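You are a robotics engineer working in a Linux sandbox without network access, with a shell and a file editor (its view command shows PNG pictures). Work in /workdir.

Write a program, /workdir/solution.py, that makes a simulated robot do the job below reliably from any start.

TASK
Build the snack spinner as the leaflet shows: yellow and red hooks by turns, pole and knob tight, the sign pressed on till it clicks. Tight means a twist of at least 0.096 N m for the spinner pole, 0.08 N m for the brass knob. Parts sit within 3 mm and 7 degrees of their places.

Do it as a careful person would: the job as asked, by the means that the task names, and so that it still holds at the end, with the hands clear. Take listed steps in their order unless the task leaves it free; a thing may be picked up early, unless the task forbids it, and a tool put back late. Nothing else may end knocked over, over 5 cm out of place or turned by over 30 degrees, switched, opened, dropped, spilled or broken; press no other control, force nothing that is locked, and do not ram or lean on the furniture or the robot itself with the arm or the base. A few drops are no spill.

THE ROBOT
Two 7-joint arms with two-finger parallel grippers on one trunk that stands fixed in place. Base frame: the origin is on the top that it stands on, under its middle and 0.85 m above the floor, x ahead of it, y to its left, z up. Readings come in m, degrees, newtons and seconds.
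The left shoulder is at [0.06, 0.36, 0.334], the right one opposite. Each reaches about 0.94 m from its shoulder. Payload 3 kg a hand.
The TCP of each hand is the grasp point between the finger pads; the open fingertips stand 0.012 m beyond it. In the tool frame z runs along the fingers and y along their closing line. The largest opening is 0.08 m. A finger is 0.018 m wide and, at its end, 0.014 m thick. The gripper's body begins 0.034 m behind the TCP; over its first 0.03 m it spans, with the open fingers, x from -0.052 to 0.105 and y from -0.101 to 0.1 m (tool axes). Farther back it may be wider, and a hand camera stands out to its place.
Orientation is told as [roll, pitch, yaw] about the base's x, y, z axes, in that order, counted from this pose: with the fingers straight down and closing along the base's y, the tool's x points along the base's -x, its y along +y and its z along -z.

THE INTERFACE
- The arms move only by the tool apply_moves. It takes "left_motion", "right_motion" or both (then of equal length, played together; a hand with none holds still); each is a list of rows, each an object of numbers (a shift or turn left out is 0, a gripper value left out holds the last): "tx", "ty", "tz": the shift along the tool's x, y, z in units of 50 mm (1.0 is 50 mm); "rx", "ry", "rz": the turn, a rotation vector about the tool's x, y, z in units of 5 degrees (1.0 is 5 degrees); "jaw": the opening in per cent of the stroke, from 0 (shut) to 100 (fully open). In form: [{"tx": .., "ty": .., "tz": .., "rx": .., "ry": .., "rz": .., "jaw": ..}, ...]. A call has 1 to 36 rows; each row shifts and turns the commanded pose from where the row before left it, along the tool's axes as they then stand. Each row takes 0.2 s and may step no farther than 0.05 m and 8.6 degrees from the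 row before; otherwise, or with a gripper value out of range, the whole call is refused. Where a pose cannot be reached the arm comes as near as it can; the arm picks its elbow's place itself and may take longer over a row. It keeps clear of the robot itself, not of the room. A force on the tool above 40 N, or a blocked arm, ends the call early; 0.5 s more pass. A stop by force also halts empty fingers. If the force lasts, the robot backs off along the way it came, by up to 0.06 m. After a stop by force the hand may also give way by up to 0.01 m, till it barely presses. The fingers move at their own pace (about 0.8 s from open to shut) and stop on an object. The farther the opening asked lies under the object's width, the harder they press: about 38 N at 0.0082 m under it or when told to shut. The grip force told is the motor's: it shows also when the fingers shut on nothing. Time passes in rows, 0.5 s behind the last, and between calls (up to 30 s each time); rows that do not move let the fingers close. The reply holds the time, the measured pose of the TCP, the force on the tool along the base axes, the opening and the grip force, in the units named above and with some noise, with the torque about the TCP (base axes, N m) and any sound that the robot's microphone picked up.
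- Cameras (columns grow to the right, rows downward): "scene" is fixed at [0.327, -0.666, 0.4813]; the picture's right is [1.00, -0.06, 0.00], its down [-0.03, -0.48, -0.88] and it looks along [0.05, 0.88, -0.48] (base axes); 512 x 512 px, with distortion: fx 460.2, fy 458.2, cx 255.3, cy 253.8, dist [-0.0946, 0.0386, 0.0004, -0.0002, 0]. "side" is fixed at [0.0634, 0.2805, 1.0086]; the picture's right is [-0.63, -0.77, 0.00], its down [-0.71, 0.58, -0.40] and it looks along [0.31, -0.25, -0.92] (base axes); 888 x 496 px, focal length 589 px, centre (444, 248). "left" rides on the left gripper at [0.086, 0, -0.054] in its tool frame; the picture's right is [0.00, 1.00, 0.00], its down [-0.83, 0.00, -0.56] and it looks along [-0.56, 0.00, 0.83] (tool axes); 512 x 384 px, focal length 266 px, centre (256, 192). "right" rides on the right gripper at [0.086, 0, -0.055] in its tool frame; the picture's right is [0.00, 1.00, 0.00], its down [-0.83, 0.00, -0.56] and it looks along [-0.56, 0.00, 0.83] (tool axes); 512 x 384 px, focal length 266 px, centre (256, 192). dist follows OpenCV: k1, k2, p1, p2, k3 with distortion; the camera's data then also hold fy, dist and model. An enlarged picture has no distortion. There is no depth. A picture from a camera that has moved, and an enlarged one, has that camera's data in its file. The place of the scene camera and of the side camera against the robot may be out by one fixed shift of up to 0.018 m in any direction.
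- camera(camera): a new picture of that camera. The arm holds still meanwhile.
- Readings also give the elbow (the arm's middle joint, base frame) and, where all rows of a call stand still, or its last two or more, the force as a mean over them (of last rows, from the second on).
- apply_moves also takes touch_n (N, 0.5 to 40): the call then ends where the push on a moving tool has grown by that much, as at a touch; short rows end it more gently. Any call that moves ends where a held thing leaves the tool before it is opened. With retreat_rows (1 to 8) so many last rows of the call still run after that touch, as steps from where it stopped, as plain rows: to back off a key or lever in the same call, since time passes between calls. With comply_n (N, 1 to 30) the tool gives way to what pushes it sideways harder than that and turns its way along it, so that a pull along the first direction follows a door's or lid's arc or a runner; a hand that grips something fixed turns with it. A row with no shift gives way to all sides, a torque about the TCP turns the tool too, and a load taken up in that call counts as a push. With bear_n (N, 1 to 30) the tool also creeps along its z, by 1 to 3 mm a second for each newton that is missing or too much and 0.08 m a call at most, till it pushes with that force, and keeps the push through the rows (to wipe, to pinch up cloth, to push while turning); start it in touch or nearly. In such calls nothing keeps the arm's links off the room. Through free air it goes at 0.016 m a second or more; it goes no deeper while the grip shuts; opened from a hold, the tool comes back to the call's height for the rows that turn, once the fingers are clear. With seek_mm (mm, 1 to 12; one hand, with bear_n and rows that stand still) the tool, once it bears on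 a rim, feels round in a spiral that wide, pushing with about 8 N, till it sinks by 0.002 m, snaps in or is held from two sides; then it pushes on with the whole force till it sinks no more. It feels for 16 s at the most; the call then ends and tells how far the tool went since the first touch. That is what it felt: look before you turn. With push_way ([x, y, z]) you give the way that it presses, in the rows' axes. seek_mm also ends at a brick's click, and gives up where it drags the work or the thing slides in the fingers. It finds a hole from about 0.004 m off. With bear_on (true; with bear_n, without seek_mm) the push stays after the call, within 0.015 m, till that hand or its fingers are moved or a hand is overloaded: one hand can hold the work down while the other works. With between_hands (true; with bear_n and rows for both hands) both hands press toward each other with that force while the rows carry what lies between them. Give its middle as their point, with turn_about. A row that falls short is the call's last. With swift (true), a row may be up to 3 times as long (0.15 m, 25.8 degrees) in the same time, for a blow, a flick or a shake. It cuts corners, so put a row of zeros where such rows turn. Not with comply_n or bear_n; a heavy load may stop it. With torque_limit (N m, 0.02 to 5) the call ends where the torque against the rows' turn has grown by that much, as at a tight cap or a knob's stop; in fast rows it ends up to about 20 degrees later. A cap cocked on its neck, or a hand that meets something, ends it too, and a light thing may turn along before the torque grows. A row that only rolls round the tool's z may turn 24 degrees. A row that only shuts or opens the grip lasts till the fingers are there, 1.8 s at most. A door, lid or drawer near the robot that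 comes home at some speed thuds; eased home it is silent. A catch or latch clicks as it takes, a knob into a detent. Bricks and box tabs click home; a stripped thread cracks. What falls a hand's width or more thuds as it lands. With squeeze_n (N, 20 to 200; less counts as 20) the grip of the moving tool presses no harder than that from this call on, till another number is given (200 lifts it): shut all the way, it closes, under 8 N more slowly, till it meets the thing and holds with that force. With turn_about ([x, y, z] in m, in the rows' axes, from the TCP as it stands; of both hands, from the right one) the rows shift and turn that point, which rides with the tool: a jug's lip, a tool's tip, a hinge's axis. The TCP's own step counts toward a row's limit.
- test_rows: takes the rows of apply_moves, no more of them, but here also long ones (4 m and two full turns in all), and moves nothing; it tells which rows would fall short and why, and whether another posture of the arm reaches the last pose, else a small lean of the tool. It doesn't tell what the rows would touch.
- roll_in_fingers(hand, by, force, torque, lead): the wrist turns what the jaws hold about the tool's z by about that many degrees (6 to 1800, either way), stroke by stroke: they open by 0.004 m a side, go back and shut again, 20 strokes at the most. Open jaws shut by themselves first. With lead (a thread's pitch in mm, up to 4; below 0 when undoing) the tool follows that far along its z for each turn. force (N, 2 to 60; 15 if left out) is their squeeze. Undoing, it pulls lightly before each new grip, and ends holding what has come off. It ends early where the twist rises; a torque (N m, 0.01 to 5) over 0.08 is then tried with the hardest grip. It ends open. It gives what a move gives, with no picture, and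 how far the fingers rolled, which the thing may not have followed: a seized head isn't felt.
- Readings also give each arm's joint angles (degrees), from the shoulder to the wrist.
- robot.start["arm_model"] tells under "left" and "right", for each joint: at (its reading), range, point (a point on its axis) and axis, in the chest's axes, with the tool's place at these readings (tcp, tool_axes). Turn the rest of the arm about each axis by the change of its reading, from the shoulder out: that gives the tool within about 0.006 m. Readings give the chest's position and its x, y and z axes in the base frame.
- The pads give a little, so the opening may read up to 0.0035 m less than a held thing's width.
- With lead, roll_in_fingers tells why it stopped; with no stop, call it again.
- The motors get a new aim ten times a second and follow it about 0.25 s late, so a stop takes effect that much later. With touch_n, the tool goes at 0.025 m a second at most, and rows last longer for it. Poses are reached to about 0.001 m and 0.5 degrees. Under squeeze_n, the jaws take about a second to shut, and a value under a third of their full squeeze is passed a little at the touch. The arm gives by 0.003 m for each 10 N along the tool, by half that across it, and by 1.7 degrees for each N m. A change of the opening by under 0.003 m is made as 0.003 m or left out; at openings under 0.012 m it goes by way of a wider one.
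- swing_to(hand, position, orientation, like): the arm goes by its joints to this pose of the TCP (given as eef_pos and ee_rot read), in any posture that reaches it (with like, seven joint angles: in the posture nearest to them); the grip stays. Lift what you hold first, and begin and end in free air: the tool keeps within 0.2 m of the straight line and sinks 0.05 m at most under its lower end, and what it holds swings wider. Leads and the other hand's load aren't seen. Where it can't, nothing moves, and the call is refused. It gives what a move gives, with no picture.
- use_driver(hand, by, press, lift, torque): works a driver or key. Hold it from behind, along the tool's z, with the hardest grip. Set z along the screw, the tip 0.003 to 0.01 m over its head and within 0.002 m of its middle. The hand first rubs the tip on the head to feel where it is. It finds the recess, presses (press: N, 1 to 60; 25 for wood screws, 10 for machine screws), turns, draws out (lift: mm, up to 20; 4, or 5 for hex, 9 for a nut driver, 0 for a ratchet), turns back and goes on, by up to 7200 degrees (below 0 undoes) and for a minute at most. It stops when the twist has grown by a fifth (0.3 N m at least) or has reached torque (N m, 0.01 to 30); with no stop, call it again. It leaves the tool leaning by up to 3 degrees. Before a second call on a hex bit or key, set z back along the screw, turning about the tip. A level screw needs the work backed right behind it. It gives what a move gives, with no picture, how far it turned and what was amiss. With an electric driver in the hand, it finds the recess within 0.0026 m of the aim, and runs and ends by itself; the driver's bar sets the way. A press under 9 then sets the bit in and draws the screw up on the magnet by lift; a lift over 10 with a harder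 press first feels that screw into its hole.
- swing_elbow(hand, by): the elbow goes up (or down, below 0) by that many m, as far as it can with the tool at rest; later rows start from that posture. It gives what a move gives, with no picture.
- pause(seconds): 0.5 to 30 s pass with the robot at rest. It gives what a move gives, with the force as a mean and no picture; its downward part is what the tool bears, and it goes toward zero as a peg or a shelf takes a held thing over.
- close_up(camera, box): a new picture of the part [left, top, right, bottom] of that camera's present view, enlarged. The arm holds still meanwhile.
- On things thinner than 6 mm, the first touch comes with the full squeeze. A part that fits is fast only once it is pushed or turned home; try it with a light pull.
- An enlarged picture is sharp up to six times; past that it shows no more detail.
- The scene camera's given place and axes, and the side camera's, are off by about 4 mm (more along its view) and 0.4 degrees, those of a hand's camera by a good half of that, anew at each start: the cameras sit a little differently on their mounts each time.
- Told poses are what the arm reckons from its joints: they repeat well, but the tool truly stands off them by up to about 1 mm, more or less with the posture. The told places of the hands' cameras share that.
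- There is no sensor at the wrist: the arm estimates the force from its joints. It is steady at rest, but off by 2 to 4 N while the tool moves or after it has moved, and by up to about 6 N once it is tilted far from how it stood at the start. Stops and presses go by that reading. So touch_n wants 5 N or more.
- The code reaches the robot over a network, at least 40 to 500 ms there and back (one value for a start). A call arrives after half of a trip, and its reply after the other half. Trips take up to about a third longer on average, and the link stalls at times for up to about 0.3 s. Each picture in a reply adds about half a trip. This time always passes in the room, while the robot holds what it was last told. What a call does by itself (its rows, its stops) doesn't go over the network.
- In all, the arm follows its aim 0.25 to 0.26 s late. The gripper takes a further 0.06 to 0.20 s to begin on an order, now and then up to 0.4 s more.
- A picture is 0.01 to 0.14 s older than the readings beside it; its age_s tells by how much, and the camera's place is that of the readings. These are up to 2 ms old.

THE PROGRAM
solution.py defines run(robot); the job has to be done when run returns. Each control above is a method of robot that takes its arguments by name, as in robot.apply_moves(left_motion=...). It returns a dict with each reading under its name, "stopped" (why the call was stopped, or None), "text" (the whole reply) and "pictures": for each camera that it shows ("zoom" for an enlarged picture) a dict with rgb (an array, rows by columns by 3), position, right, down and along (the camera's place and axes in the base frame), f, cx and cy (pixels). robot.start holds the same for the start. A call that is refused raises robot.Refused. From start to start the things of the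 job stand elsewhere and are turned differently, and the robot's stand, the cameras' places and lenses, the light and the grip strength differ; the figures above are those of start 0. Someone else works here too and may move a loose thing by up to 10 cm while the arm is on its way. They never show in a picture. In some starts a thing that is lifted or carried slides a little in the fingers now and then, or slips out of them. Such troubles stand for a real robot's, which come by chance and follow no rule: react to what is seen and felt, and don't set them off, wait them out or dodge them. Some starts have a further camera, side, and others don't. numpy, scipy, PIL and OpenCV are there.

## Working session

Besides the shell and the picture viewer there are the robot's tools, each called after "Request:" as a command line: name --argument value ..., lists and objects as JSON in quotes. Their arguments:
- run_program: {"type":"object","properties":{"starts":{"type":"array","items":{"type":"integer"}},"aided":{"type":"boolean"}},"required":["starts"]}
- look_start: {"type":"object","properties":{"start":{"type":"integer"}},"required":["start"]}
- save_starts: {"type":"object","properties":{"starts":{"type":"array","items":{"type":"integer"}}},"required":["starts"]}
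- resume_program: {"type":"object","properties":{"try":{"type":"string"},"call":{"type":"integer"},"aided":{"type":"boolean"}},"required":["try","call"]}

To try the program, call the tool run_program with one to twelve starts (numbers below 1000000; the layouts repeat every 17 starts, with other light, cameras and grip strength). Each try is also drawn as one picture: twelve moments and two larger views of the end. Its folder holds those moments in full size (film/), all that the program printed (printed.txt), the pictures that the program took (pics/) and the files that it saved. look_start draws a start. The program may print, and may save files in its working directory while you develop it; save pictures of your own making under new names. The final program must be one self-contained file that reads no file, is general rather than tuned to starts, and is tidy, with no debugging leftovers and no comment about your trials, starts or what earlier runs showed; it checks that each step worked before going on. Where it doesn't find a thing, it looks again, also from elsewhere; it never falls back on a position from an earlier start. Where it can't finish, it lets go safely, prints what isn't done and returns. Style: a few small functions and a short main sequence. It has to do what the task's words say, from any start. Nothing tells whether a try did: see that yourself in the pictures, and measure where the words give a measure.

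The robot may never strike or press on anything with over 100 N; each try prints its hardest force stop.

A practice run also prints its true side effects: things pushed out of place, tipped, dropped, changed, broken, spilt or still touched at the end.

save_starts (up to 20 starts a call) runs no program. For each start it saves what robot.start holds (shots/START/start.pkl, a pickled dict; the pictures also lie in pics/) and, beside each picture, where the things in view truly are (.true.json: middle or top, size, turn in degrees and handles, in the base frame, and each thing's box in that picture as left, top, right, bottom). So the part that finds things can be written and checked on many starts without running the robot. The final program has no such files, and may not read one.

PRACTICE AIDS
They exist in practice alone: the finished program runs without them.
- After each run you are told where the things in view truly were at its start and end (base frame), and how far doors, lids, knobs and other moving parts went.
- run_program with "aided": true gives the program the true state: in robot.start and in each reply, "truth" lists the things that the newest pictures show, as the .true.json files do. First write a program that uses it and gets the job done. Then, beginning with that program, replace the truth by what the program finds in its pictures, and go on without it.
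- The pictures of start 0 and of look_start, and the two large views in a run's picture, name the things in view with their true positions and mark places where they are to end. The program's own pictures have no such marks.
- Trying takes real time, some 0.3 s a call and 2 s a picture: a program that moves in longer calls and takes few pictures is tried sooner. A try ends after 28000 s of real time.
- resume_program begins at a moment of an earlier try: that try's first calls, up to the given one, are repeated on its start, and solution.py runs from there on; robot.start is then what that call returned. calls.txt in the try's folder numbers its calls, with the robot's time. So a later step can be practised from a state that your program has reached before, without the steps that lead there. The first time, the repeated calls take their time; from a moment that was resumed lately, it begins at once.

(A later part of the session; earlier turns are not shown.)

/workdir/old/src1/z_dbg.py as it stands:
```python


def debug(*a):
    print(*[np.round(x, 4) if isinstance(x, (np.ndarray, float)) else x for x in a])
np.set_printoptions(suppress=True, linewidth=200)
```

```bash
cd /workdir && cat src/d2_find.py && cat src/e_job.py && cat src/z_dbg.py
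```

```text
FINE, COARSE = range(0, 360, 4), range(0, 360, 45)
KNOB_HOLDS = [(shift(z=0.016) @ DOWN @ turn(Y, tilt) @ shift(z=-0.006), abs(abs(tilt) - 60) / 60) for tilt in (0, 45, 60, 75, 90, -45, -60, -75, -90)]
HOOK_HOLDS = [(shift(0.017) @ turn(Z, side) @ hold, cost) for side in (0, 180) for hold, cost in grips(2.5, [0, 15, -15, 30, -30])]
HUB_RESTS = [T @ turn(Z, a) for T in lying(19) + lying(19, COARSE, 17) for a in (0, 15, 30, 45)]


class Cell:
    """The robot and what it knows of the things around it."""

    def __init__(self, robot):
        self.robot, self.readings, self.sounds = robot, dict(robot.start), []
        self.arms = [Arm(self, "right"), Arm(self, "left")]
        self.leaflet = Part("leaflet", LEAFLET, lying(131, range(-21, 22, 3)))
        self.part_board = Part("part board", PART_BOARD, lying(5, range(0, 360, 6)))
        self.hook_board = Part("hook board", HOOK_BOARD, [])
        self.foot = Part("spinner foot", FOOT, lying(4.25))
        self.pole = Part("spinner pole", POLE, lying(19), None, 10, grips(153, [0]), ALL_ROUND, 9.5)
        self.ring = Part("bearing ring", RING, lying(9) + lying(10, COARSE, 30), None, 26, grips(1.5, [0, 15, -15, 30, 45]), ALL_ROUND, 42)
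        self.hub = Part("hub", HUB, HUB_RESTS, GREEN, 58, grips(4, [0, 15, -15, 30]), ALL_ROUND, 34)
        self.knob = Part("brass knob", KNOB, lying(19, range(0, 360, 8), 90) + lying(20), YELLOW, 26, KNOB_HOLDS, ALL_ROUND, 4)
        self.sign = Part("sign", SIGN, lying(47, range(0, 180, 6)), TEAL, 6, grips(42, [0, 15, -15]), [0, 180], 11)
        self.hooks = [Part(f"{colour} hook", HOOK, lying(29, FINE), hues, 7.8, HOOK_HOLDS, [0], 15)
                      for colour, hues in (("yellow", YELLOW), ("red", RED)) for _ in range(3)]
        self.parts = [self.foot, self.hub, self.sign, self.knob, *self.hooks, self.pole, self.ring, self.part_board, self.hook_board]
        self.room = []  # what stands round the work
        self.unseen = [box((0.15, 1), (-1, 1), (0, 0.3)), box((0.19, 1), (0.52, 1), (0, 2))]  # avoided until it has been looked at

    def spinner(self, but=None):
        """The foot and all that is on it, as one part."""
        shapes = [FOOT] + [part.shape.moved(part.place) for part in self.parts if part.base is self.foot and part is not but]
        whole = Part("spinner", Shape([s for shape in shapes for s in shape.solids], [h for shape in shapes for h in shape.holes]), [])
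        whole.pose = self.foot.pose
        return whole

    def screens(self, but=()):
        return [solid for part in self.parts if part not in but for solid in part.solids]

    def obstacles(self, but=()):
        dome = [] if self.foot.pose is None else [rod(55, 0, 20, self.foot.pose)]
        return LIMITS + self.unseen + self.room + dome + self.screens(but)


# The table, the wall behind it, the height that the arms keep under, and the robot's mast with its foot.
LIMITS = [box((-1, 1), (-2, 2), (-1, 0)), box((0.68, 1), (-2, 2), (0, 2)), box((0.12, 1), (-2, 2), (0.9, 2)),
          box((-0.4, 0.02), (-0.03, 0.03), (0, 1)), box((-0.3, 0.05), (-0.05, 0.05), (0, 0.12))]


# ---------------------------------------------------------------- finding things

# Places for a hand's camera: x, y, z, the way that it faces and how far it looks up from straight down.
LOOKOUTS = [(0.3, -0.1, 0.48, 0, 8), (0.3, 0.3, 0.48, 0, 8), (0.2, 0.05, 0.58, 0, 30), (0.5, -0.1, 0.48, 180, 20),
            (0.35, 0.2, 0.48, -90, 20), (0.33, -0.3, 0.48, 90, 20), (0.2, 0.15, 0.58, 0, 30), (0.2, -0.15, 0.48, 0, 0)]


def scan(part, view, screens):
    """The likeliest poses of the part on the table, judged from a whole picture."""
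    step = max(0.0025, part.shape.solids[0][1].max() / 18)
    spots = np.stack(np.meshgrid(np.arange(0.05, 0.66, step), np.arange(-0.45, 0.65, step), [0.025]), -1).reshape(-1, 3)
    spots = spots[view.shows(spots)]
    spots = spots[~hidden(spots, view.eye[:3, 3], view.screens + screens)] * [1, 1, 0]
    tint, bare = view.coloured(part.hues) if part.hues else None, View(view.picture, view.eye, [])
    poses, scores = [np.zeros((0, 4, 4))], [[]]
    for rest in part.rests:
        likely = spots[view.shows(spots[:, None] + carry(rest, [part.shape.low, part.shape.high, part.mark])).all(1)]
        if part.hues:
            columns, rows = view.project(likely + carry(rest, [part.mark])).round().astype(int).T
            likely = likely[tint[rows, columns]]
        tiles = np.floor(likely / (40 * step)) @ (1, 100, 0)
        for tile in np.unique(tiles):
            poses.append(rest + np.pad(likely[tiles == tile, :, None], ((0, 0), (0, 1), (3, 0))))
            scores.append(support(part.shape, poses[-1].mean(0), [bare], poses[-1], 0.6 + 200 * step))
    return likeliest(np.concatenate(poses), np.concatenate(scores), 14, [part.mark], min(0.03, part.shape.radius))


def overlap(part, T, view):
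    """How well the part at that pose covers a patch of its colour, from 0 to 1."""
    tint, eye = view.coloured(part.hues)[::3, ::3], view.eye[:3, 3]
    pixels = 3 * np.stack(np.indices(tint.shape)[::-1], -1).reshape(-1, 2)
    inside = hidden(eye + 2 * view.rays(pixels), eye, placed(T, part.shape.solids)).reshape(tint.shape)
    near = cv2.dilate(inside.astype(np.uint8), np.ones((21, 21))) > 0
    return (tint & inside).sum() / (1 + (inside | tint & near).sum())


def recognise(part, guess, view, screens):
    """Try all the ways that the part may lie near the guess; give the best merit and its pose."""
    spot = shift(*carry(guess, [part.mark])[0, :2])
    step = 4 * norm(view.eye[:3, 3] - spot[:3, 3]) / view.f
    moves = grid((5 * step, 5 * step, 0), step)
    found = fits(part.shape, [guess] + [spot @ rest for rest in part.rests], [view], lambda T: moves @ T, part.play, screens)
    return max(((quality * min(1, part.shape.exposed(T, view, screens) / 0.7) ** 2 * (0.4 + overlap(part, T, view) if part.hues else 1), T)
                for T, quality in found), key=lambda f: f[0])


def look_for(cell, arm, view, wanted):
    """Zoom in on the likely places for these parts, which look alike, and give a pose to those that are found."""
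    part, screens, found = wanted[0], cell.room + cell.screens(), []
    taken = [twin.pose for twin in cell.parts if twin.name == part.name and twin.pose is not None]

    def best(least):
        poses = np.array(taken + [T for merit, T in found if merit > least]).reshape(-1, 4, 4)
        merits = np.array([9] * len(taken) + [merit for merit, _ in found if merit > least])
        return likeliest(poses, merits, len(taken + wanted), [part.mark], 0.015)[len(taken):]

    for guess in scan(part, view, cell.room):
        zoom = arm.picture(*part.shape.extent(guess))
        found.append(recognise(part, guess, zoom, screens))
        if found[-1][0] > 0.3: keep("%s %.2f" % (part.name, found[-1][0]), [zoom], part.shape, found[-1][1])
        if len(best(0.5)) == len(wanted):
            break
    debug("  look", part.name, np.array([m for m, _ in found]), *[np.r_[carry(T, [part.shape.middle])[0] * 1000, angle_between(T[:3, 2], np.eye(3)[2])].round() for T in best(0.35)])
    for twin, T in zip(wanted, best(0.35)):
        twin.pose = T


def survey(cell, parts, lookouts=LOOKOUTS):
    """Look over the table from one place after the other until these parts are found."""
    for part in parts:
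        part.base = part.place = None
    for x, y, z, yaw, pitch in lookouts:
        arm = cell.arms[y > 0.1]
        arm.other.park()
        if not arm.held:
            arm.jaws(0)
        try:
            arm.go([[shift(x, y, z) @ turn(Z, yaw) @ DOWN @ turn(Y, -pitch) @ turn(Z, 90) @ inv(CAMERA)]])
        except Trouble:
            continue
        view = arm.picture()
        for _, twins in itertools.groupby([part for part in parts if part.pose is None], lambda part: part.name):
            look_for(cell, arm, view, list(twins))
        if all(part.pose is not None or part is cell.part_board for part in parts):
            return view
    raise Trouble("not found: " + ", ".join(part.name for part in parts if part.pose is None))


def bottles_in(view):
    """The space taken by the green bottles on the right, as a list of solids."""
    count, labels, stats, _ = cv2.connectedComponentsWithStats(view.coloured((70, 170), 0.15).astype(np.uint8))
    glass = np.isin(labels, [k for k in range(1, count) if stats[k, cv2.CC_STAT_AREA] > 0.012 * labels.size])
    y = view.at_height(np.argwhere(glass)[:, ::-1], 0)[:, Y]
    return [box((0.2, 1), (-1, np.percentile(y[y < -0.1], 99.9)), (0, 0.28))] if (y < -0.1).any() else []


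def look_round(cell):
    """Set up the cameras, then find the parts and what stands round them."""
    for arm in cell.arms:
        arm.move(shift(*np.minimum(0, (0.5, 0.36, 9) - arm.tool[:3, 3])) @ arm.tool)
        if not arm.calibrate():
            arm.park()
            if not arm.calibrate():
                raise Trouble(f"the {arm.name} camera does not show its fingers")
    view = survey(cell, [cell.leaflet], LOOKOUTS[2:] + LOOKOUTS[:2])
    cell.room = bottles_in(view) + [box((-0.003, 0.2), (-0.215, 0.215), (0, 0.3), cell.leaflet.pose @ turn(Y, 28))]
    survey(cell, [part for part in cell.parts if part.rests])
    x, y, z = np.median([hook.pose[:3, 3] for hook in cell.hooks], 0)
    cell.hook_board.pose = shift(x, y, 0.021) @ turn(Z, heading(sum(hook.pose[:3, X] for hook in cell.hooks)))
    cell.room.append(box((0.19, 1), (y + 0.118, 1), (0, 2)))  # the rack beside the table
    cell.unseen = []
    debug("room", [(at[:3, 3] + half * [0, s, 0]).round(3) for (at, half, _), s in zip(cell.room, (1, 0, -1))])


# ---------------------------------------------------------------- handling

GIVE = 0.0003  # how far the arm gives for each newton
OPEN_BY = 0.014  # how much wider than a part the fingers open
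FEEL_ROUND = sorted(grid((0.004, 0.0013, 0), 0.0013)[:, :2, 3], key=lambda p: norm(p * [1, 2.1]))  # along and across the camera's view


def above(T, height):
    return shift(z=height) @ T


def locate(part, guess, views, play, screens, reach=0.005, yaws=(0,)):
    """The pose near the guess at which the views show the part."""
    poses = (grid((reach, reach, 0), 0.001)[:, None] @ guess @ turn(Z, yaws)).reshape(-1, 4, 4)
    T, quality = best_fit(part.shape, guess, views, poses, play, screens)
    D = inv(guess) @ T; debug("  locate", part.name, quality, T[:3, 3] * 1000, D[:3, 3] * 1000, np.degrees(rotvec_of(D)).round(1)); keep(part.name, views, part.shape, T)
    if quality < 0.35:
        raise Trouble(f"the {part.name} is not where it was")
    return T


def locate_spinner(cell, views):
    spinner = cell.built()
    yaws = np.arange(-30, 31, 3) if spinner.shape.holes else (0,)
    cell.spinner.pose = locate(spinner, spinner.pose, views, (0.003, 0.003, 0.0007, 0.1, 0.1, 30), [], yaws=yaws)


def seat_cost(cell, arm, part, hold, seats):
    """How hard it is for the arm, holding the part that way, to set it on one of the seats."""
    fingers = finger_balls(part.width) + finger_balls(part.width + OPEN_BY)
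    ways = [[above(cell.spinner.pose @ S @ hold, height) for height in (part.depth + 0.04, 0)] for S in seats]
    found = arm.choose(ways, None, fingers, cell.obstacles(cell.hooks + [part]), True, 1)
    return found[0][0] if found else 99


def grip_options(cell, part, holds, seats=(), then=()):
    """Ways to take the part, make these moves with it and set it on one of the seats, as (cost, arm, hold, posture)."""
    fingers = finger_balls(part.width) + finger_balls(part.width + OPEN_BY)
    solids, options = cell.obstacles(cell.hooks if part in cell.hooks else [part]), []
    for arm in cell.arms:
        holds_costs = [(hold, cost + (seat_cost(cell, arm, part, hold, seats) if len(seats) else 0)) for hold, cost in holds]
        tries = [(spin @ hold, cost) for hold, cost in holds_costs for spin in part.spins]
        ways = [[above(part.pose @ hold, 0.05), part.pose @ hold] + [part.pose @ T @ hold for T in then] for hold, _ in tries]
        costs = [cost + 6 * abs(way[1][Z, Y]) for way, (_, cost) in zip(ways, tries)]
        options += [(cost + 0.5 * (arm.name == "left"), arm, tries[i][0], q) for cost, i, q in arm.choose(ways, costs, fingers, solids, True)]
    return sorted(options, key=lambda option: option[0])


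def plan_grip(cell, part, holds, seats=(), then=()):
    """Bring a hand over the part."""
    for cost, arm, hold, q in grip_options(cell, part, holds, seats, then)[:6]:
        cell.park(arm.other)
        arm.jaws(part.width + OPEN_BY)
        if arm.swing(q):
            debug("grip", part.name, arm.name, cost, "tilt", angle_between((part.pose @ hold)[:3, 2], -np.eye(3)[2]), q.round())
            return arm, hold
    raise Trouble(f"no hand can take the {part.name}")


def reach_for(cell, part, holds, seats=(), then=()):
    """Put the open fingers of a hand round the part."""
    arm, hold = plan_grip(cell, part, holds, seats, then)
    view = arm.picture(*part.shape.extent(part.pose))
    part.pose = locate(part, part.pose, [view], (0.003, 0.003, 0.0005, 1, 1, 4), cell.screens([part]), 0.008, np.arange(-8, 8.1, 1))
    arm.settle(above(part.pose @ hold, 0.025))
    if arm.feel(part.pose @ hold) > 0.002:
        raise Trouble(f"something is in the way at the {part.name}")
    return arm, hold


def take(cell, part, seats):
    """Pick the part up."""
    arm, hold = reach_for(cell, part, part.holds, seats)
    width = arm.jaws(0); say(arm, "shut")
    if abs(width - part.width) > 0.003:
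        raise Trouble(f"the fingers missed the {part.name}")
    arm.grip, part.base, part.place = inv(hold), None, None
    arm.move(above(arm.tool, 0.02), 0.005)
    arm.move(above(arm.tool, 0.03))
    arm.load = placed(arm.grip, part.shape.solids)
    return arm


def measure_grip(arm, part):
    """Find how the part really lies in the fingers."""
    T, shape = arm.tool @ arm.grip, part.shape.moved(arm.grip)
    views = [arm.picture(*part.shape.extent(T), with_load=False), arm.picture(T[:3, 3], 0.025, with_load=False)]
    pitches = np.arange(-12, 12, np.degrees(0.0006 / shape.radius))
    slides = (grid((0.007, 0, 0.009), 0.001)[:, None] @ turn(Y, pitches)).reshape(-1, 4, 4)
    tool, quality = best_fit(shape, arm.tool, views, arm.tool @ slides, (0.001, 0.0003, 0.003, 0.5, 2, 1))
    D = inv(arm.tool) @ tool; debug("  held", part.name, quality, D[:3, 3] * 1000, np.degrees(rotvec_of(D)).round(1)); keep("held", views, shape, tool)
    arm.grip = inv(arm.tool) @ tool @ arm.grip
    arm.load = placed(arm.grip, part.shape.solids)


def way_down(cell, arm, part, seat):
    """Places over the seat for the held part: two from which the camera sees past it, then straight down."""
    spinner, touch = cell.built(), above(seat, part.depth)[:3, 3]
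    clear = spinner.shape.high[Z] - seat[Z, 3] - part.shape.low[Z] + 0.012
    across = np.cross(arm.grip[Y, :3], (0, 0, 1))

    def seen(aside):
        points, _ = spinner.shape.outline(spinner.pose, arm.view_from(spinner.pose @ seat @ aside @ inv(arm.grip)))
        return np.exp(-norm(points - touch, axis=1) / 0.03).sum()

    lookouts = [max((shift(*across * s) @ shift(z=z) for s in np.arange(-0.075, 0.08, 0.025)), key=seen) for z in (clear + 0.03, clear)]
    return lookouts + [shift(z=clear), shift(z=part.depth + 0.008)]


def set_on(cell, arm, part, seats, then=()):
    """Lower the held part on to one of the seats, which are given in the spinner's frame."""
    def tool(seat):
        return cell.spinner.pose @ seat @ inv(arm.grip)

    fingers = finger_balls(part.width) + finger_balls(part.width + OPEN_BY)
    stops = way_down(cell, arm, part, seats[0])
    seat = seats[arm.go([[tool(S @ T) for T in [*stops, np.eye(4), *then]] for S in seats], fingers=fingers)]
    debug("  at", arm.joints.round(), stops[0][:3, 3] * 1000, stops[1][:3, 3] * 1000)
    measure_grip(arm, part)
    views = []
    for k, T in enumerate(stops):
        arm.move(tool(seat @ T))
        views.append(arm.picture(above(cell.spinner.pose @ seat, part.depth)[:3, 3], 0.04))
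        if k in (1, 3):
            locate_spinner(cell, views)
    across = arm.tool[:3, Y] * [1, 1, 0]
    for a, b in FEEL_ROUND:
        if lower(arm, shift(*a * np.cross(across, (0, 0, 1)) + b * across) @ cell.spinner.pose @ seat, part.depth):
            part.base, part.place = cell.spinner, seat
            return seat
        arm.move(above(arm.tool, 0.005))
    raise Trouble(f"the {part.name} does not go on to the spinner")


def lower(arm, seat, depth):
    """Steer the held part down until it meets something; tell whether that is the seat."""
    free, log = arm.push, []
    while True:
        x, y, z = (seat - arm.tool @ arm.grip)[:3, 3]; log.append((x * 1000, y * 1000, z * 1000, arm.push - free))
        if arm.push - free > 7 or z > 0.005:
            break
        steer = 0.8 * (-z > depth - 0.001)
        arm.move(shift(steer * x, steer * y, -0.003 if 0.004 < -z < depth - 0.004 else -0.0015) @ arm.tool)
    debug("   ", " ".join("%.1f,%.1f,%.1f(%.0f)" % tuple(e) for e in log))
    arm.move(above(arm.tool, (arm.push - free) * GIVE)); say(arm, "down")
    return -z < 0.004


def let_go(arm, part):
    arm.load = []
    arm.jaws(part.width + OPEN_BY)
    arm.move(above(arm.tool, 0.05), 0.015)


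def screw(cell, arm, part, hold, lead, squeeze):
    """Turn the part that is between the fingers, stroke by stroke, until they slip on it."""
    start, slips = part.pose @ hold, 0
    for stroke in range(20):
        arm.jaws(0, squeeze)
        if stroke == 0:
            arm.follow([part.pose @ turn(Z, -a) @ shift(z=-a / 360 * lead) @ inv(part.pose) @ arm.tool for a in range(8, 121, 8)])
        else:
            arm.roll(120, lead)
        twist = float(arm.read("torque")[Z]); snd = cell.readings["text"].count("crack")
        t = truths(cell)
        arm.jaws(part.width + 0.008)
        twist -= float(arm.read("torque")[Z])
        debug("  stroke", stroke, twist, arm.tool[:3, 3] * 1000, [(t[k]["yaw"], t[k]["centre"][2]) for k in (part.name, "spinner foot") if k in t], snd)
        slips = slips + 1 if twist > 0.08 else 0
        if slips == 2:
            break
        arm.roll(-120, lead)
        arm.settle(start)
    arm.load = []
    arm.move(above(arm.tool, 0.05), 0.015)


STROKE = turn(Z, [-30, -60, -90, -120])


def guide(cell, hooks, moves):
    """Straddle one of the hooks with the fingers and lead it, with what it sits in, through these moves."""
    def then(hook):
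        return inv(hook.pose) @ moves[[len(moves) // 2, -1]] @ hook.pose

    hook = min(hooks, key=lambda hook: least_cost(grip_options(cell, hook, hook.holds, then=then(hook))))
    arm, _ = reach_for(cell, hook, hook.holds, then=then(hook))
    arm.jaws(hook.width + 0.004)
    stopped = arm.follow(moves @ arm.tool); say(arm, "guided")
    hook.base.pose = moves[-1] @ hook.base.pose
    let_go(arm, hook)


def least_cost(options):
    return options[0][0] if options else 99


def slide_board(cell, hook):
    """Where the hook is too close to the robot for a hand, slide the board a little away from it."""
    board, costs = hook.base, {}
    home = board.pose
    for distance in np.arange(0, 0.041, 0.01):
        board.pose = shift(distance) @ home
        costs[distance] = least_cost(grip_options(cell, hook, hook.holds)) + 40 * distance + 2 * (distance > 0)
    board.pose, distance = home, min(costs, key=costs.get); debug("slide", costs)
    if distance:
        guide(cell, [h for h in cell.hooks if h.base is board], np.array([shift(x) for x in np.linspace(0, distance, 11)[1:]]))


def turn_hub(cell, hook, holes):
    """Turn the hub until one of these holes is where a hand can put the hook in."""
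    hung = [h for h in cell.hooks if h.base is cell.spinner]
    costs = [least_cost(grip_options(cell, hook, hook.holds, [hole_seat(k / 2)])) for k in range(12)]
    steps = min((costs[(2 * k + n) % 12] + 0.3 * abs(n) + 0.7 * (n != 0), n) for k in holes for n in range(-6, 7) if hung or not n)[1]; debug("hub", np.array(costs), holes, steps)
    while steps:
        n = np.clip(steps, -2, 2)
        guide(cell, hung, cell.spinner.pose @ turn(Z, np.linspace(0, 30 * n, 13)[1:]) @ inv(cell.spinner.pose))
        steps -= n


def hole_seat(k):
    return turn(Z, 60 * k) @ shift(0.019, 0, 0.202)


import pickle
LOG = []
def debug(*a):
    print(*[np.round(x, 2) if isinstance(x, (np.ndarray, float)) else x for x in a])
np.set_printoptions(suppress=True, linewidth=200)
def keep(tag, views, shape, T):
    for v in views:
        im = v.rgb[:, :, ::-1].copy()
        p = shape.outline(T, v)[:, :3]
        for u in v.project(carry(T, p)): cv2.circle(im, tuple(int(x * 16) for x in u), 12, (255, 0, 255), -1, cv2.LINE_AA, 4)
        cv2.putText(im, '%d %s' % (len(LOG), tag), (3, 14), 0, 0.5, (0, 255, 255), 1)
        cv2.imwrite('k%03d.jpg' % len(LOG), im); LOG.append(0)
def say(A,tag):
    r=A.cell.readings; t=r['text']
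    debug('  '+tag,'t=%.0f'%r['time_s'],(A.tool[:3,3]*1000).round(1),'F',A.read('ft_force').round(1),'w',A.read('width')*1000,'g',A.read('grip_force'),'|',str(r['stopped'])[:70],'|',' '.join(l for l in t.split('\n') if not l.startswith(('left_','right_','time_s','chest','right joints','left joints','stopped in row')))[:200])
def truths(c,cam='scene'):
    return {t['name']:t for t in c.robot.camera(camera=cam).get('truth',[])}

class Counted:
    def __init__(s, robot, n=0): s.__dict__.update(r=robot, n=n)
    def __getattr__(s, k):
        v = getattr(s.r, k)
        if k in ('start', 'Refused'): return v
        def f(*a, **kw):
            out = v(*a, **kw); s.__dict__['n'] += 1
            return out
        return f
def save_state(c, step):
    ps = c.parts + [c.leaflet]
    st = dict(step=step, n=c.robot.n, readings=c.readings, poses=[(p.base and ps.index(p.base), p.place) for p in ps],
              arms=[{k: (ps.index(v) if isinstance(v, Part) else v) for k, v in a.__dict__.items() if k not in ('cell', 'robot')} for a in c.arms],
              extra={k: v for k, v in c.__dict__.items() if k not in ('robot', 'readings', 'arms', 'parts', 'hooks') and not isinstance(v, Part)})
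    pickle.dump(st, open('ck%d.pkl' % step, 'wb')); debug('== checkpoint', step, 'call', c.robot.n, 't', c.readings['time_s'])
def load_state(robot, path):
    st = pickle.load(open(path, 'rb'))
    class S: start = st['readings']
    c = Cell(S); c.robot = Counted(robot, st['n']); ps = c.parts + [c.leaflet]
    for p, (b, T) in zip(ps, st['poses']): p.base, p.place = None if b is None else ps[b], T
    for a, d in zip(c.arms, st['arms']):
        a.__dict__.update(d); a.robot = c.robot; a.held = None if a.held is None else ps[a.held]
    c.__dict__.update(st['extra'])
    return c, st['step']
```

```bash
cd /workdir && cat e10.py; cat e6a.py; cat e6b.py; cat e6c.py; cat off.py; cat last.sh; cat mont.py; ls runs | tail -20
```

```text
def run(robot):
    c=Cell(Counted(robot)); look_round(c); save_state(c,0)
def setup(robot,RESUME):
    st=pickle.load(open(RESUME,'rb')) if RESUME else None
    c=Cell(Counted(robot,st['n'] if st else 0),st and st['readings']); R,L=c.arms
    T={t['name']:t for t in c.readings['truth']} if not st else None
    def at(n,z): return shift(*T[n]['centre'][:2],z)@turn(Z,T[n]['yaw'])
    foot=Part('spinner foot',FOOT,[]); pole=Part('spinner pole',POLE,[],10,grips(153,[0]),ALL_ROUND,9.5)
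    ring=Part('bearing ring',RING,[],26,grips(1.5,[0,15,-15,30,45]),ALL_ROUND,42); hub=Part('spinner hub',HUB,[],58,grips(4,[0,15,-15,30]),ALL_ROUND,34)
    knob=Part('brass knob',KNOB,[],26,[(shift(z=0.016)@DOWN@turn(Y,t),abs(abs(t)-60)/60) for t in (45,60,75,90,-45,-60,-75,-90)],ALL_ROUND,7)
    sign=Part('snack sign',SIGN,[],5,grips(42,[0,15,-15]),[0,180],12)
    pb=Part('pb',PART_BOARD,[]); hb=Part('hb',HOOK_BOARD,[])
    hooks=[Part('hook',HOOK,[],7.8,[(shift(0.017)@turn(Z,s)@g,k) for s in (0,180) for g,k in grips(2.5,[0,15,-15,30,-30])],[0],15) for k in range(6)]
    c.parts=[foot,pole,ring,hub,knob,sign,pb,hb]+hooks; c.spinner=foot; c.hooks=hooks
    if st:
        for p,P in zip(c.parts,st['poses']): p.base,p.place=None if P[0] is None else c.parts[P[0]],P[1]
        for a,d in zip(c.arms,st['arms']): a.__dict__.update(d)
        c.__dict__.update(st['extra'])
        return c,st['step']
    foot.pose=at('spinner foot',0); pole.pose=at('spinner pole',0.01); ring.pose=at('bearing ring',0.01); hub.pose=at('spinner hub',0.01); sign.pose=at('snack sign',0.01)
    knob.pose=shift(0.324,-0.172,0.023)@turn(Z,39)@turn(Y,90)@shift(z=-0.0205)
    pb.pose=shift(0.357,-0.12)@turn(Z,3); hb.pose=at('hook board',0)@turn(Z,90)
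    ts=sorted([t for t in robot.start['truth'] if t['name'].endswith(' hook')],key=lambda t:t['centre'][0])
    c.colours=[t['name'] for t in ts]
    for h,t in zip(hooks,ts): h.base=hb; h.pose=shift(*t['centre'][:2],0.021)@turn(Z,t['yaw'])@shift(-0.051)
    L.move(shift(0.45,0.38,0.38)@DOWN)
    calibrate(L); calibrate(R)
    return c,0
def rnd(z): return [shift(z=z*MM)@turn(Z,a) for a in ALL_ROUND]
def mount(c,part,seats,then=()):
    A=take(c,part,seats); return A,set_on(c,A,part,seats,then)
def go(c,first,steps):
    for k,f in enumerate(steps):
        if k>=first:
            save_state(c,k); f()
    save_state(c,len(steps))
def run(robot):
    c,first=setup(robot,None)
    foot,pole,ring,hub,knob,sign,pb,hb,*hooks=c.parts
    def sp():
        A,S=mount(c,pole,rnd(26.5),STROKE); screw(c,A,pole,pole.holds[0][0],0.0015,28); join(c,pole,shift(z=0.022))
    def put(p,seats):
        A,S=mount(c,p,seats); let_go(A,p); return S
    def sr(): put(ring,rnd(172)); join(c,ring,shift(z=0.172))
    def sh(): S=put(hub,rnd(180)); foot.pose=foot.pose@S@shift(z=-0.18); join(c,hub,shift(z=0.18))
    def sk():
        A,h=reach_for(c,knob,grips(6,[0]),then=STROKE); screw(c,A,knob,h,0.001,20); join(c,knob,shift(z=0.204))
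    go(c,first,[sp,sr,sh,lambda:put(knob,rnd(207)),sk])
def run(robot):
    c,first=setup(robot,RES)
    foot,pole,ring,hub,knob,sign,pb,hb,*hooks=c.parts
    if not hasattr(c,'free'): c.free=[0,1,2,3,4,5]
    def put(p,seats):
        A,S=mount(c,p,seats); let_go(A,p); return S
    def hk(i):
        ks=[k for k in c.free if k%2==(c.colours[i][0]=='r')]
        slide_board(c,hooks[i]); turn_hub(c,hooks[i],ks)
        seats=[hole_seat(k) for k in ks]
        S=put(hooks[i],seats); k=ks[[s is S for s in seats].index(True)]; c.free.remove(k)
        t=truths(c); debug('  hub',t['spinner hub']['yaw'],heading(foot.pose[:3,0]),k)
    def sg():
        seats=[turn(Z,60*k)@shift(z=0.2328) for k in range(6)]
        A=take(c,sign,seats)
        try: set_on(c,A,sign,seats)
        except Trouble as t: debug(t)
        for n in (10,15,20,25,30):
            A.rows([{}]*5,bear_n=n); say(A,'bear %d'%n); debug((A.tool@A.grip)[:3,3]*1000)
        let_go(A,sign)
    go(c,first,[None]*5+[lambda i=i:hk(i) for i in (0,1,4,2,3,5)]+[sg])
import pickle,json,glob,time,sys
for f in ('src/a_geom','src/b_arm','src/c_view','src/d_parts','src/d2_find','src/e_job','src/z_dbg'): exec(open(f'/workdir/{f}.py').read())
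class Fake:
    def __init__(s,n): s.start=pickle.load(open(f'shots/{n}/start.pkl','rb'))
def zoom(o,point,radius):
    whole=View(o['whole'],o['eye'],o['screens']); n=o['big']['f']/whole.f
    k=np.clip(whole.f*radius/carry(inv(whole.eye),[point])[0,2]/192,1/6,1); half=whole.size/2*k
    c=np.clip(whole.project(point)-half,0,whole.size-2*half)
    M=np.array([[n*k,0,n*c[0]+0.5*n*k-0.5],[0,n*k,n*c[1]+0.5*n*k-0.5]])
    rgb=cv2.warpAffine(o['big']['rgb'],M,(512,384),flags=cv2.INTER_LINEAR|cv2.WARP_INVERSE_MAP)
    return View(dict(rgb=rgb,f=whole.f/k,cx=(256-c[0])/k,cy=(192-c[1])/k),o['eye'],o['screens'])
NAMES={'leaflet':'spinner leaflet','hub':'spinner hub','sign':'snack sign','part board':'pole board'}
def error(part,T,truth):
    ts=[t for t in truth if t['name']==NAMES.get(part.name,part.name)]
    if part.name=='part board':
        s=[t for t in truth if t['name']=='snack sign'][0]; ts=[dict(centre=(shift(*s['centre'][:2],0.0105)@turn(Z,s['yaw']+90)@shift(-0.09))[:3,3])]
    m=part.shape.middle if part.name!='leaflet' else part.mark
    return min((carry(T,[m])[0]-t['centre'] for t in ts),key=norm)*1000 if ts else np.ones(3)*999
def true_screens(truth):
    L=[t for t in truth if t['name']=='spinner leaflet']; y=max(t['centre'][1] for t in truth if t['name'] in('crown cap','beer bottle'))
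    s=[box((0.2,1),(-1,y+0.04),(0,0.28))]
    if not L: L=[t for t in things(CUR) if t['name']=='spinner leaflet']
    s+=placed(shift(*L[0]['centre'][:2],0)@turn(Z,L[0]['yaw']+90)@shift(-0.0964),[bar((-2,2),(-210,210),(0,328),turn(Y,36))])
    return s
from mont import mont
def overlay(v,shape,T,txt='',small=0):
    im=v.rgb[:,:,::-1].copy()
    for u in v.project(carry(T,shape.outline(T,v)[:,:3])): cv2.circle(im,tuple(int(x*16) for x in u),10,(255,0,255),-1,cv2.LINE_AA,4)
    cv2.putText(im,txt,(135,115) if small else (5,15),0,0.5,(0,255,255),1)
    return im

def things(n):
    out={}
    for f in glob.glob(f'shots/{n}/pics/*.true.json'):
        for t in json.load(open(f))['things']: out[t['name'],tuple(t['centre'])]=t
    return list(out.values())
ls -d /workdir/runs/* | tail -1
import sys,cv2,numpy as np
def mont(files,out,cols=3,w=None):
    ims=[cv2.imread(f) if isinstance(f,str) else f for f in files]
    if w: ims=[cv2.resize(i,(w,int(i.shape[0]*w/i.shape[1])),interpolation=cv2.INTER_AREA if w<i.shape[1] else cv2.INTER_CUBIC) for i in ims]
    H=max(i.shape[0] for i in ims);W=max(i.shape[1] for i in ims)
    rows=(len(ims)+cols-1)//cols
    o=np.zeros((rows*H,cols*W,3),np.uint8)
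    for k,i in enumerate(ims):
        o[k//cols*H:k//cols*H+i.shape[0],k%cols*W:k%cols*W+i.shape[1]]=i
        if isinstance(files[k],str): cv2.putText(o,files[k].split('/')[-1][:-4],(k%cols*W+3,k//cols*H+12),0,0.4,(0,255,255),1)
    cv2.imwrite(out,o)
if __name__=='__main__':
    w=int(sys.argv[3]); mont(sys.argv[4:],sys.argv[1],int(sys.argv[2]),w or None)
041_start0
041_start1
041_start2
041_start4
041_start5
041_start6
042_start10
042_start11
042_start12
042_start13
042_start14
042_start15
042_start16
042_start3
042_start7
042_start8
042_start9
043_start22
043_start26
043_start28
```

View /workdir/start0/pics/000_scene.png

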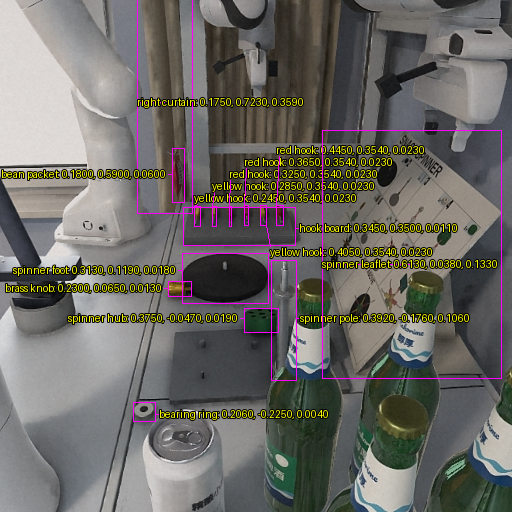

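View /workdir/start0/pics/000_side.png

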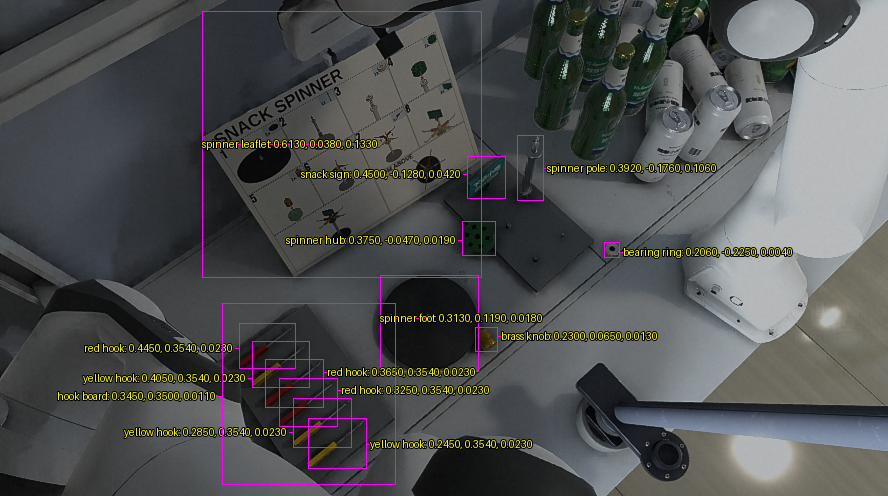

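```bash
cd /workdir && cat runs/043_start26/printed.txt | head -40; ls runs/043_start26 | tr '\n' ' '; cat t.py
```

```text
cal right 0.8 [ 1.33  3.56 -1.98] [-0.02  0.05  0.05]
cal left 0.78 [-2.1   0.8   0.61] [ 0.05 -0.01  0.01]
  look leaflet [0.68] [600.  94. 131.   0.]
  look spinner foot [0.65] [244.  98.  18.   0.]
  look hub [1.07] [350. -70.  19.  19.]
  look sign [0.76] [ 422. -184.   40.    1.]
  look brass knob [0.68] [ 270. -163.   20.   89.]
  look yellow hook [0.19]
  look red hook []
  look spinner pole [0.28 0.08 0.16 0.41 0.24 0.03 0.1  0.07 0.15 0.16 0.07 0.12 0.18 0.15] [ 349. -203.  104.    2.]
  look bearing ring [0.09 0.02 0.   0.01 0.   0.01 0.02 0.14 0.01 0.02 0.01 0.03 0.   0.01]
  look part board [0.37 0.12 0.11 0.13 0.12 0.04 0.15 0.13 0.12 0.05 0.17 0.22 0.15 0.28] [ 335. -152.   10.    0.]
refused right [ 30. -16.   4. 125.  15.  93.  31.] [  0. -60.   0. 125.   0.  85. -45.]
refused right [ 15. -38.   2. 125.   8.  89.  -7.] [  0. -60.   0. 125.   0.  85. -45.]
  look yellow hook [0.46 0.56 0.42] [401. 349.  19.   1.] [280. 357.  21.   2.] [244. 419.  20.   1.]
  look red hook [0.23 0.2  0.22 0.55 0.59 0.12 0.18 0.58] [321. 354.  22.   1.] [441. 346.  21.   1.] [361. 352.  19.   1.]
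  look bearing ring [0.43 0.01 0.   0.01 0.06 0.04 0.26 0.17 0.03 0.08 0.17 0.15 0.24 0.19] [ 487. -136.    9.   35.]
room [array([ 0.6  , -0.318,  0.14 ]), array([0.688, 0.09 , 0.086]), array([0.595, 0.519, 1.   ])]
== checkpoint 0 call 92 t 94.5
calls.txt ck0.pkl film film.png k000.jpg k001.jpg k002.jpg k003.jpg k004.jpg k005.jpg k006.jpg k007.jpg k008.jpg k009.jpg k010.jpg k011.jpg k012.jpg k013.jpg pics printed.txt solution.py exec(open('off.py').read())
for key,k,N,QA in eval(sys.argv[1]):
    R=[]; t0=time.time()
    for n in range(17):
        out,truth=pickle.load(open(f'surveys/{n}.pkl','rb')); o=out[k]; CUR=n; truth+=[t for t in things(n) if t['name']=='spinner leaflet']
        P=make_parts(); part=P[key] if key in P else P['hooks'][int(key)]
        if key=='leaflet' and not any(t['name']=='spinner leaflet' for t in truth): continue
        v=View(o['whole'],o['eye'],o['screens']); scr=true_screens(truth)[:1 if key=='leaflet' else 2]
        scan(part,v,scr); gs=likeliest(*DBG,N,[part.mark],min(0.03,part.shape.radius))
        qt,qf,rank,et=0,0,-1,0
        for i,g in enumerate(gs):
            T,q=recognise(part,g,zoom(o,*part.shape.extent(g)),scr)
            e=norm(error(part,T,truth))
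            if e<9:
                if q>qt: qt,rank,et=q,i,e
            else: qf=max(q,qf)
        R.append('%d:%d/%d(%d,%.0f)'%(n,qt*100,qf*100,rank,et))
    print(key,k,QA,'%.1fs'%((time.time()-t0)/17),' '.join(R),flush=True)
```

```bash
cd /workdir && python3 mont.py /tmp/m.png 3 0 runs/043_start26/k00[5-9].jpg runs/043_start26/k01[0-3].jpg
```

```text
(no output)
```

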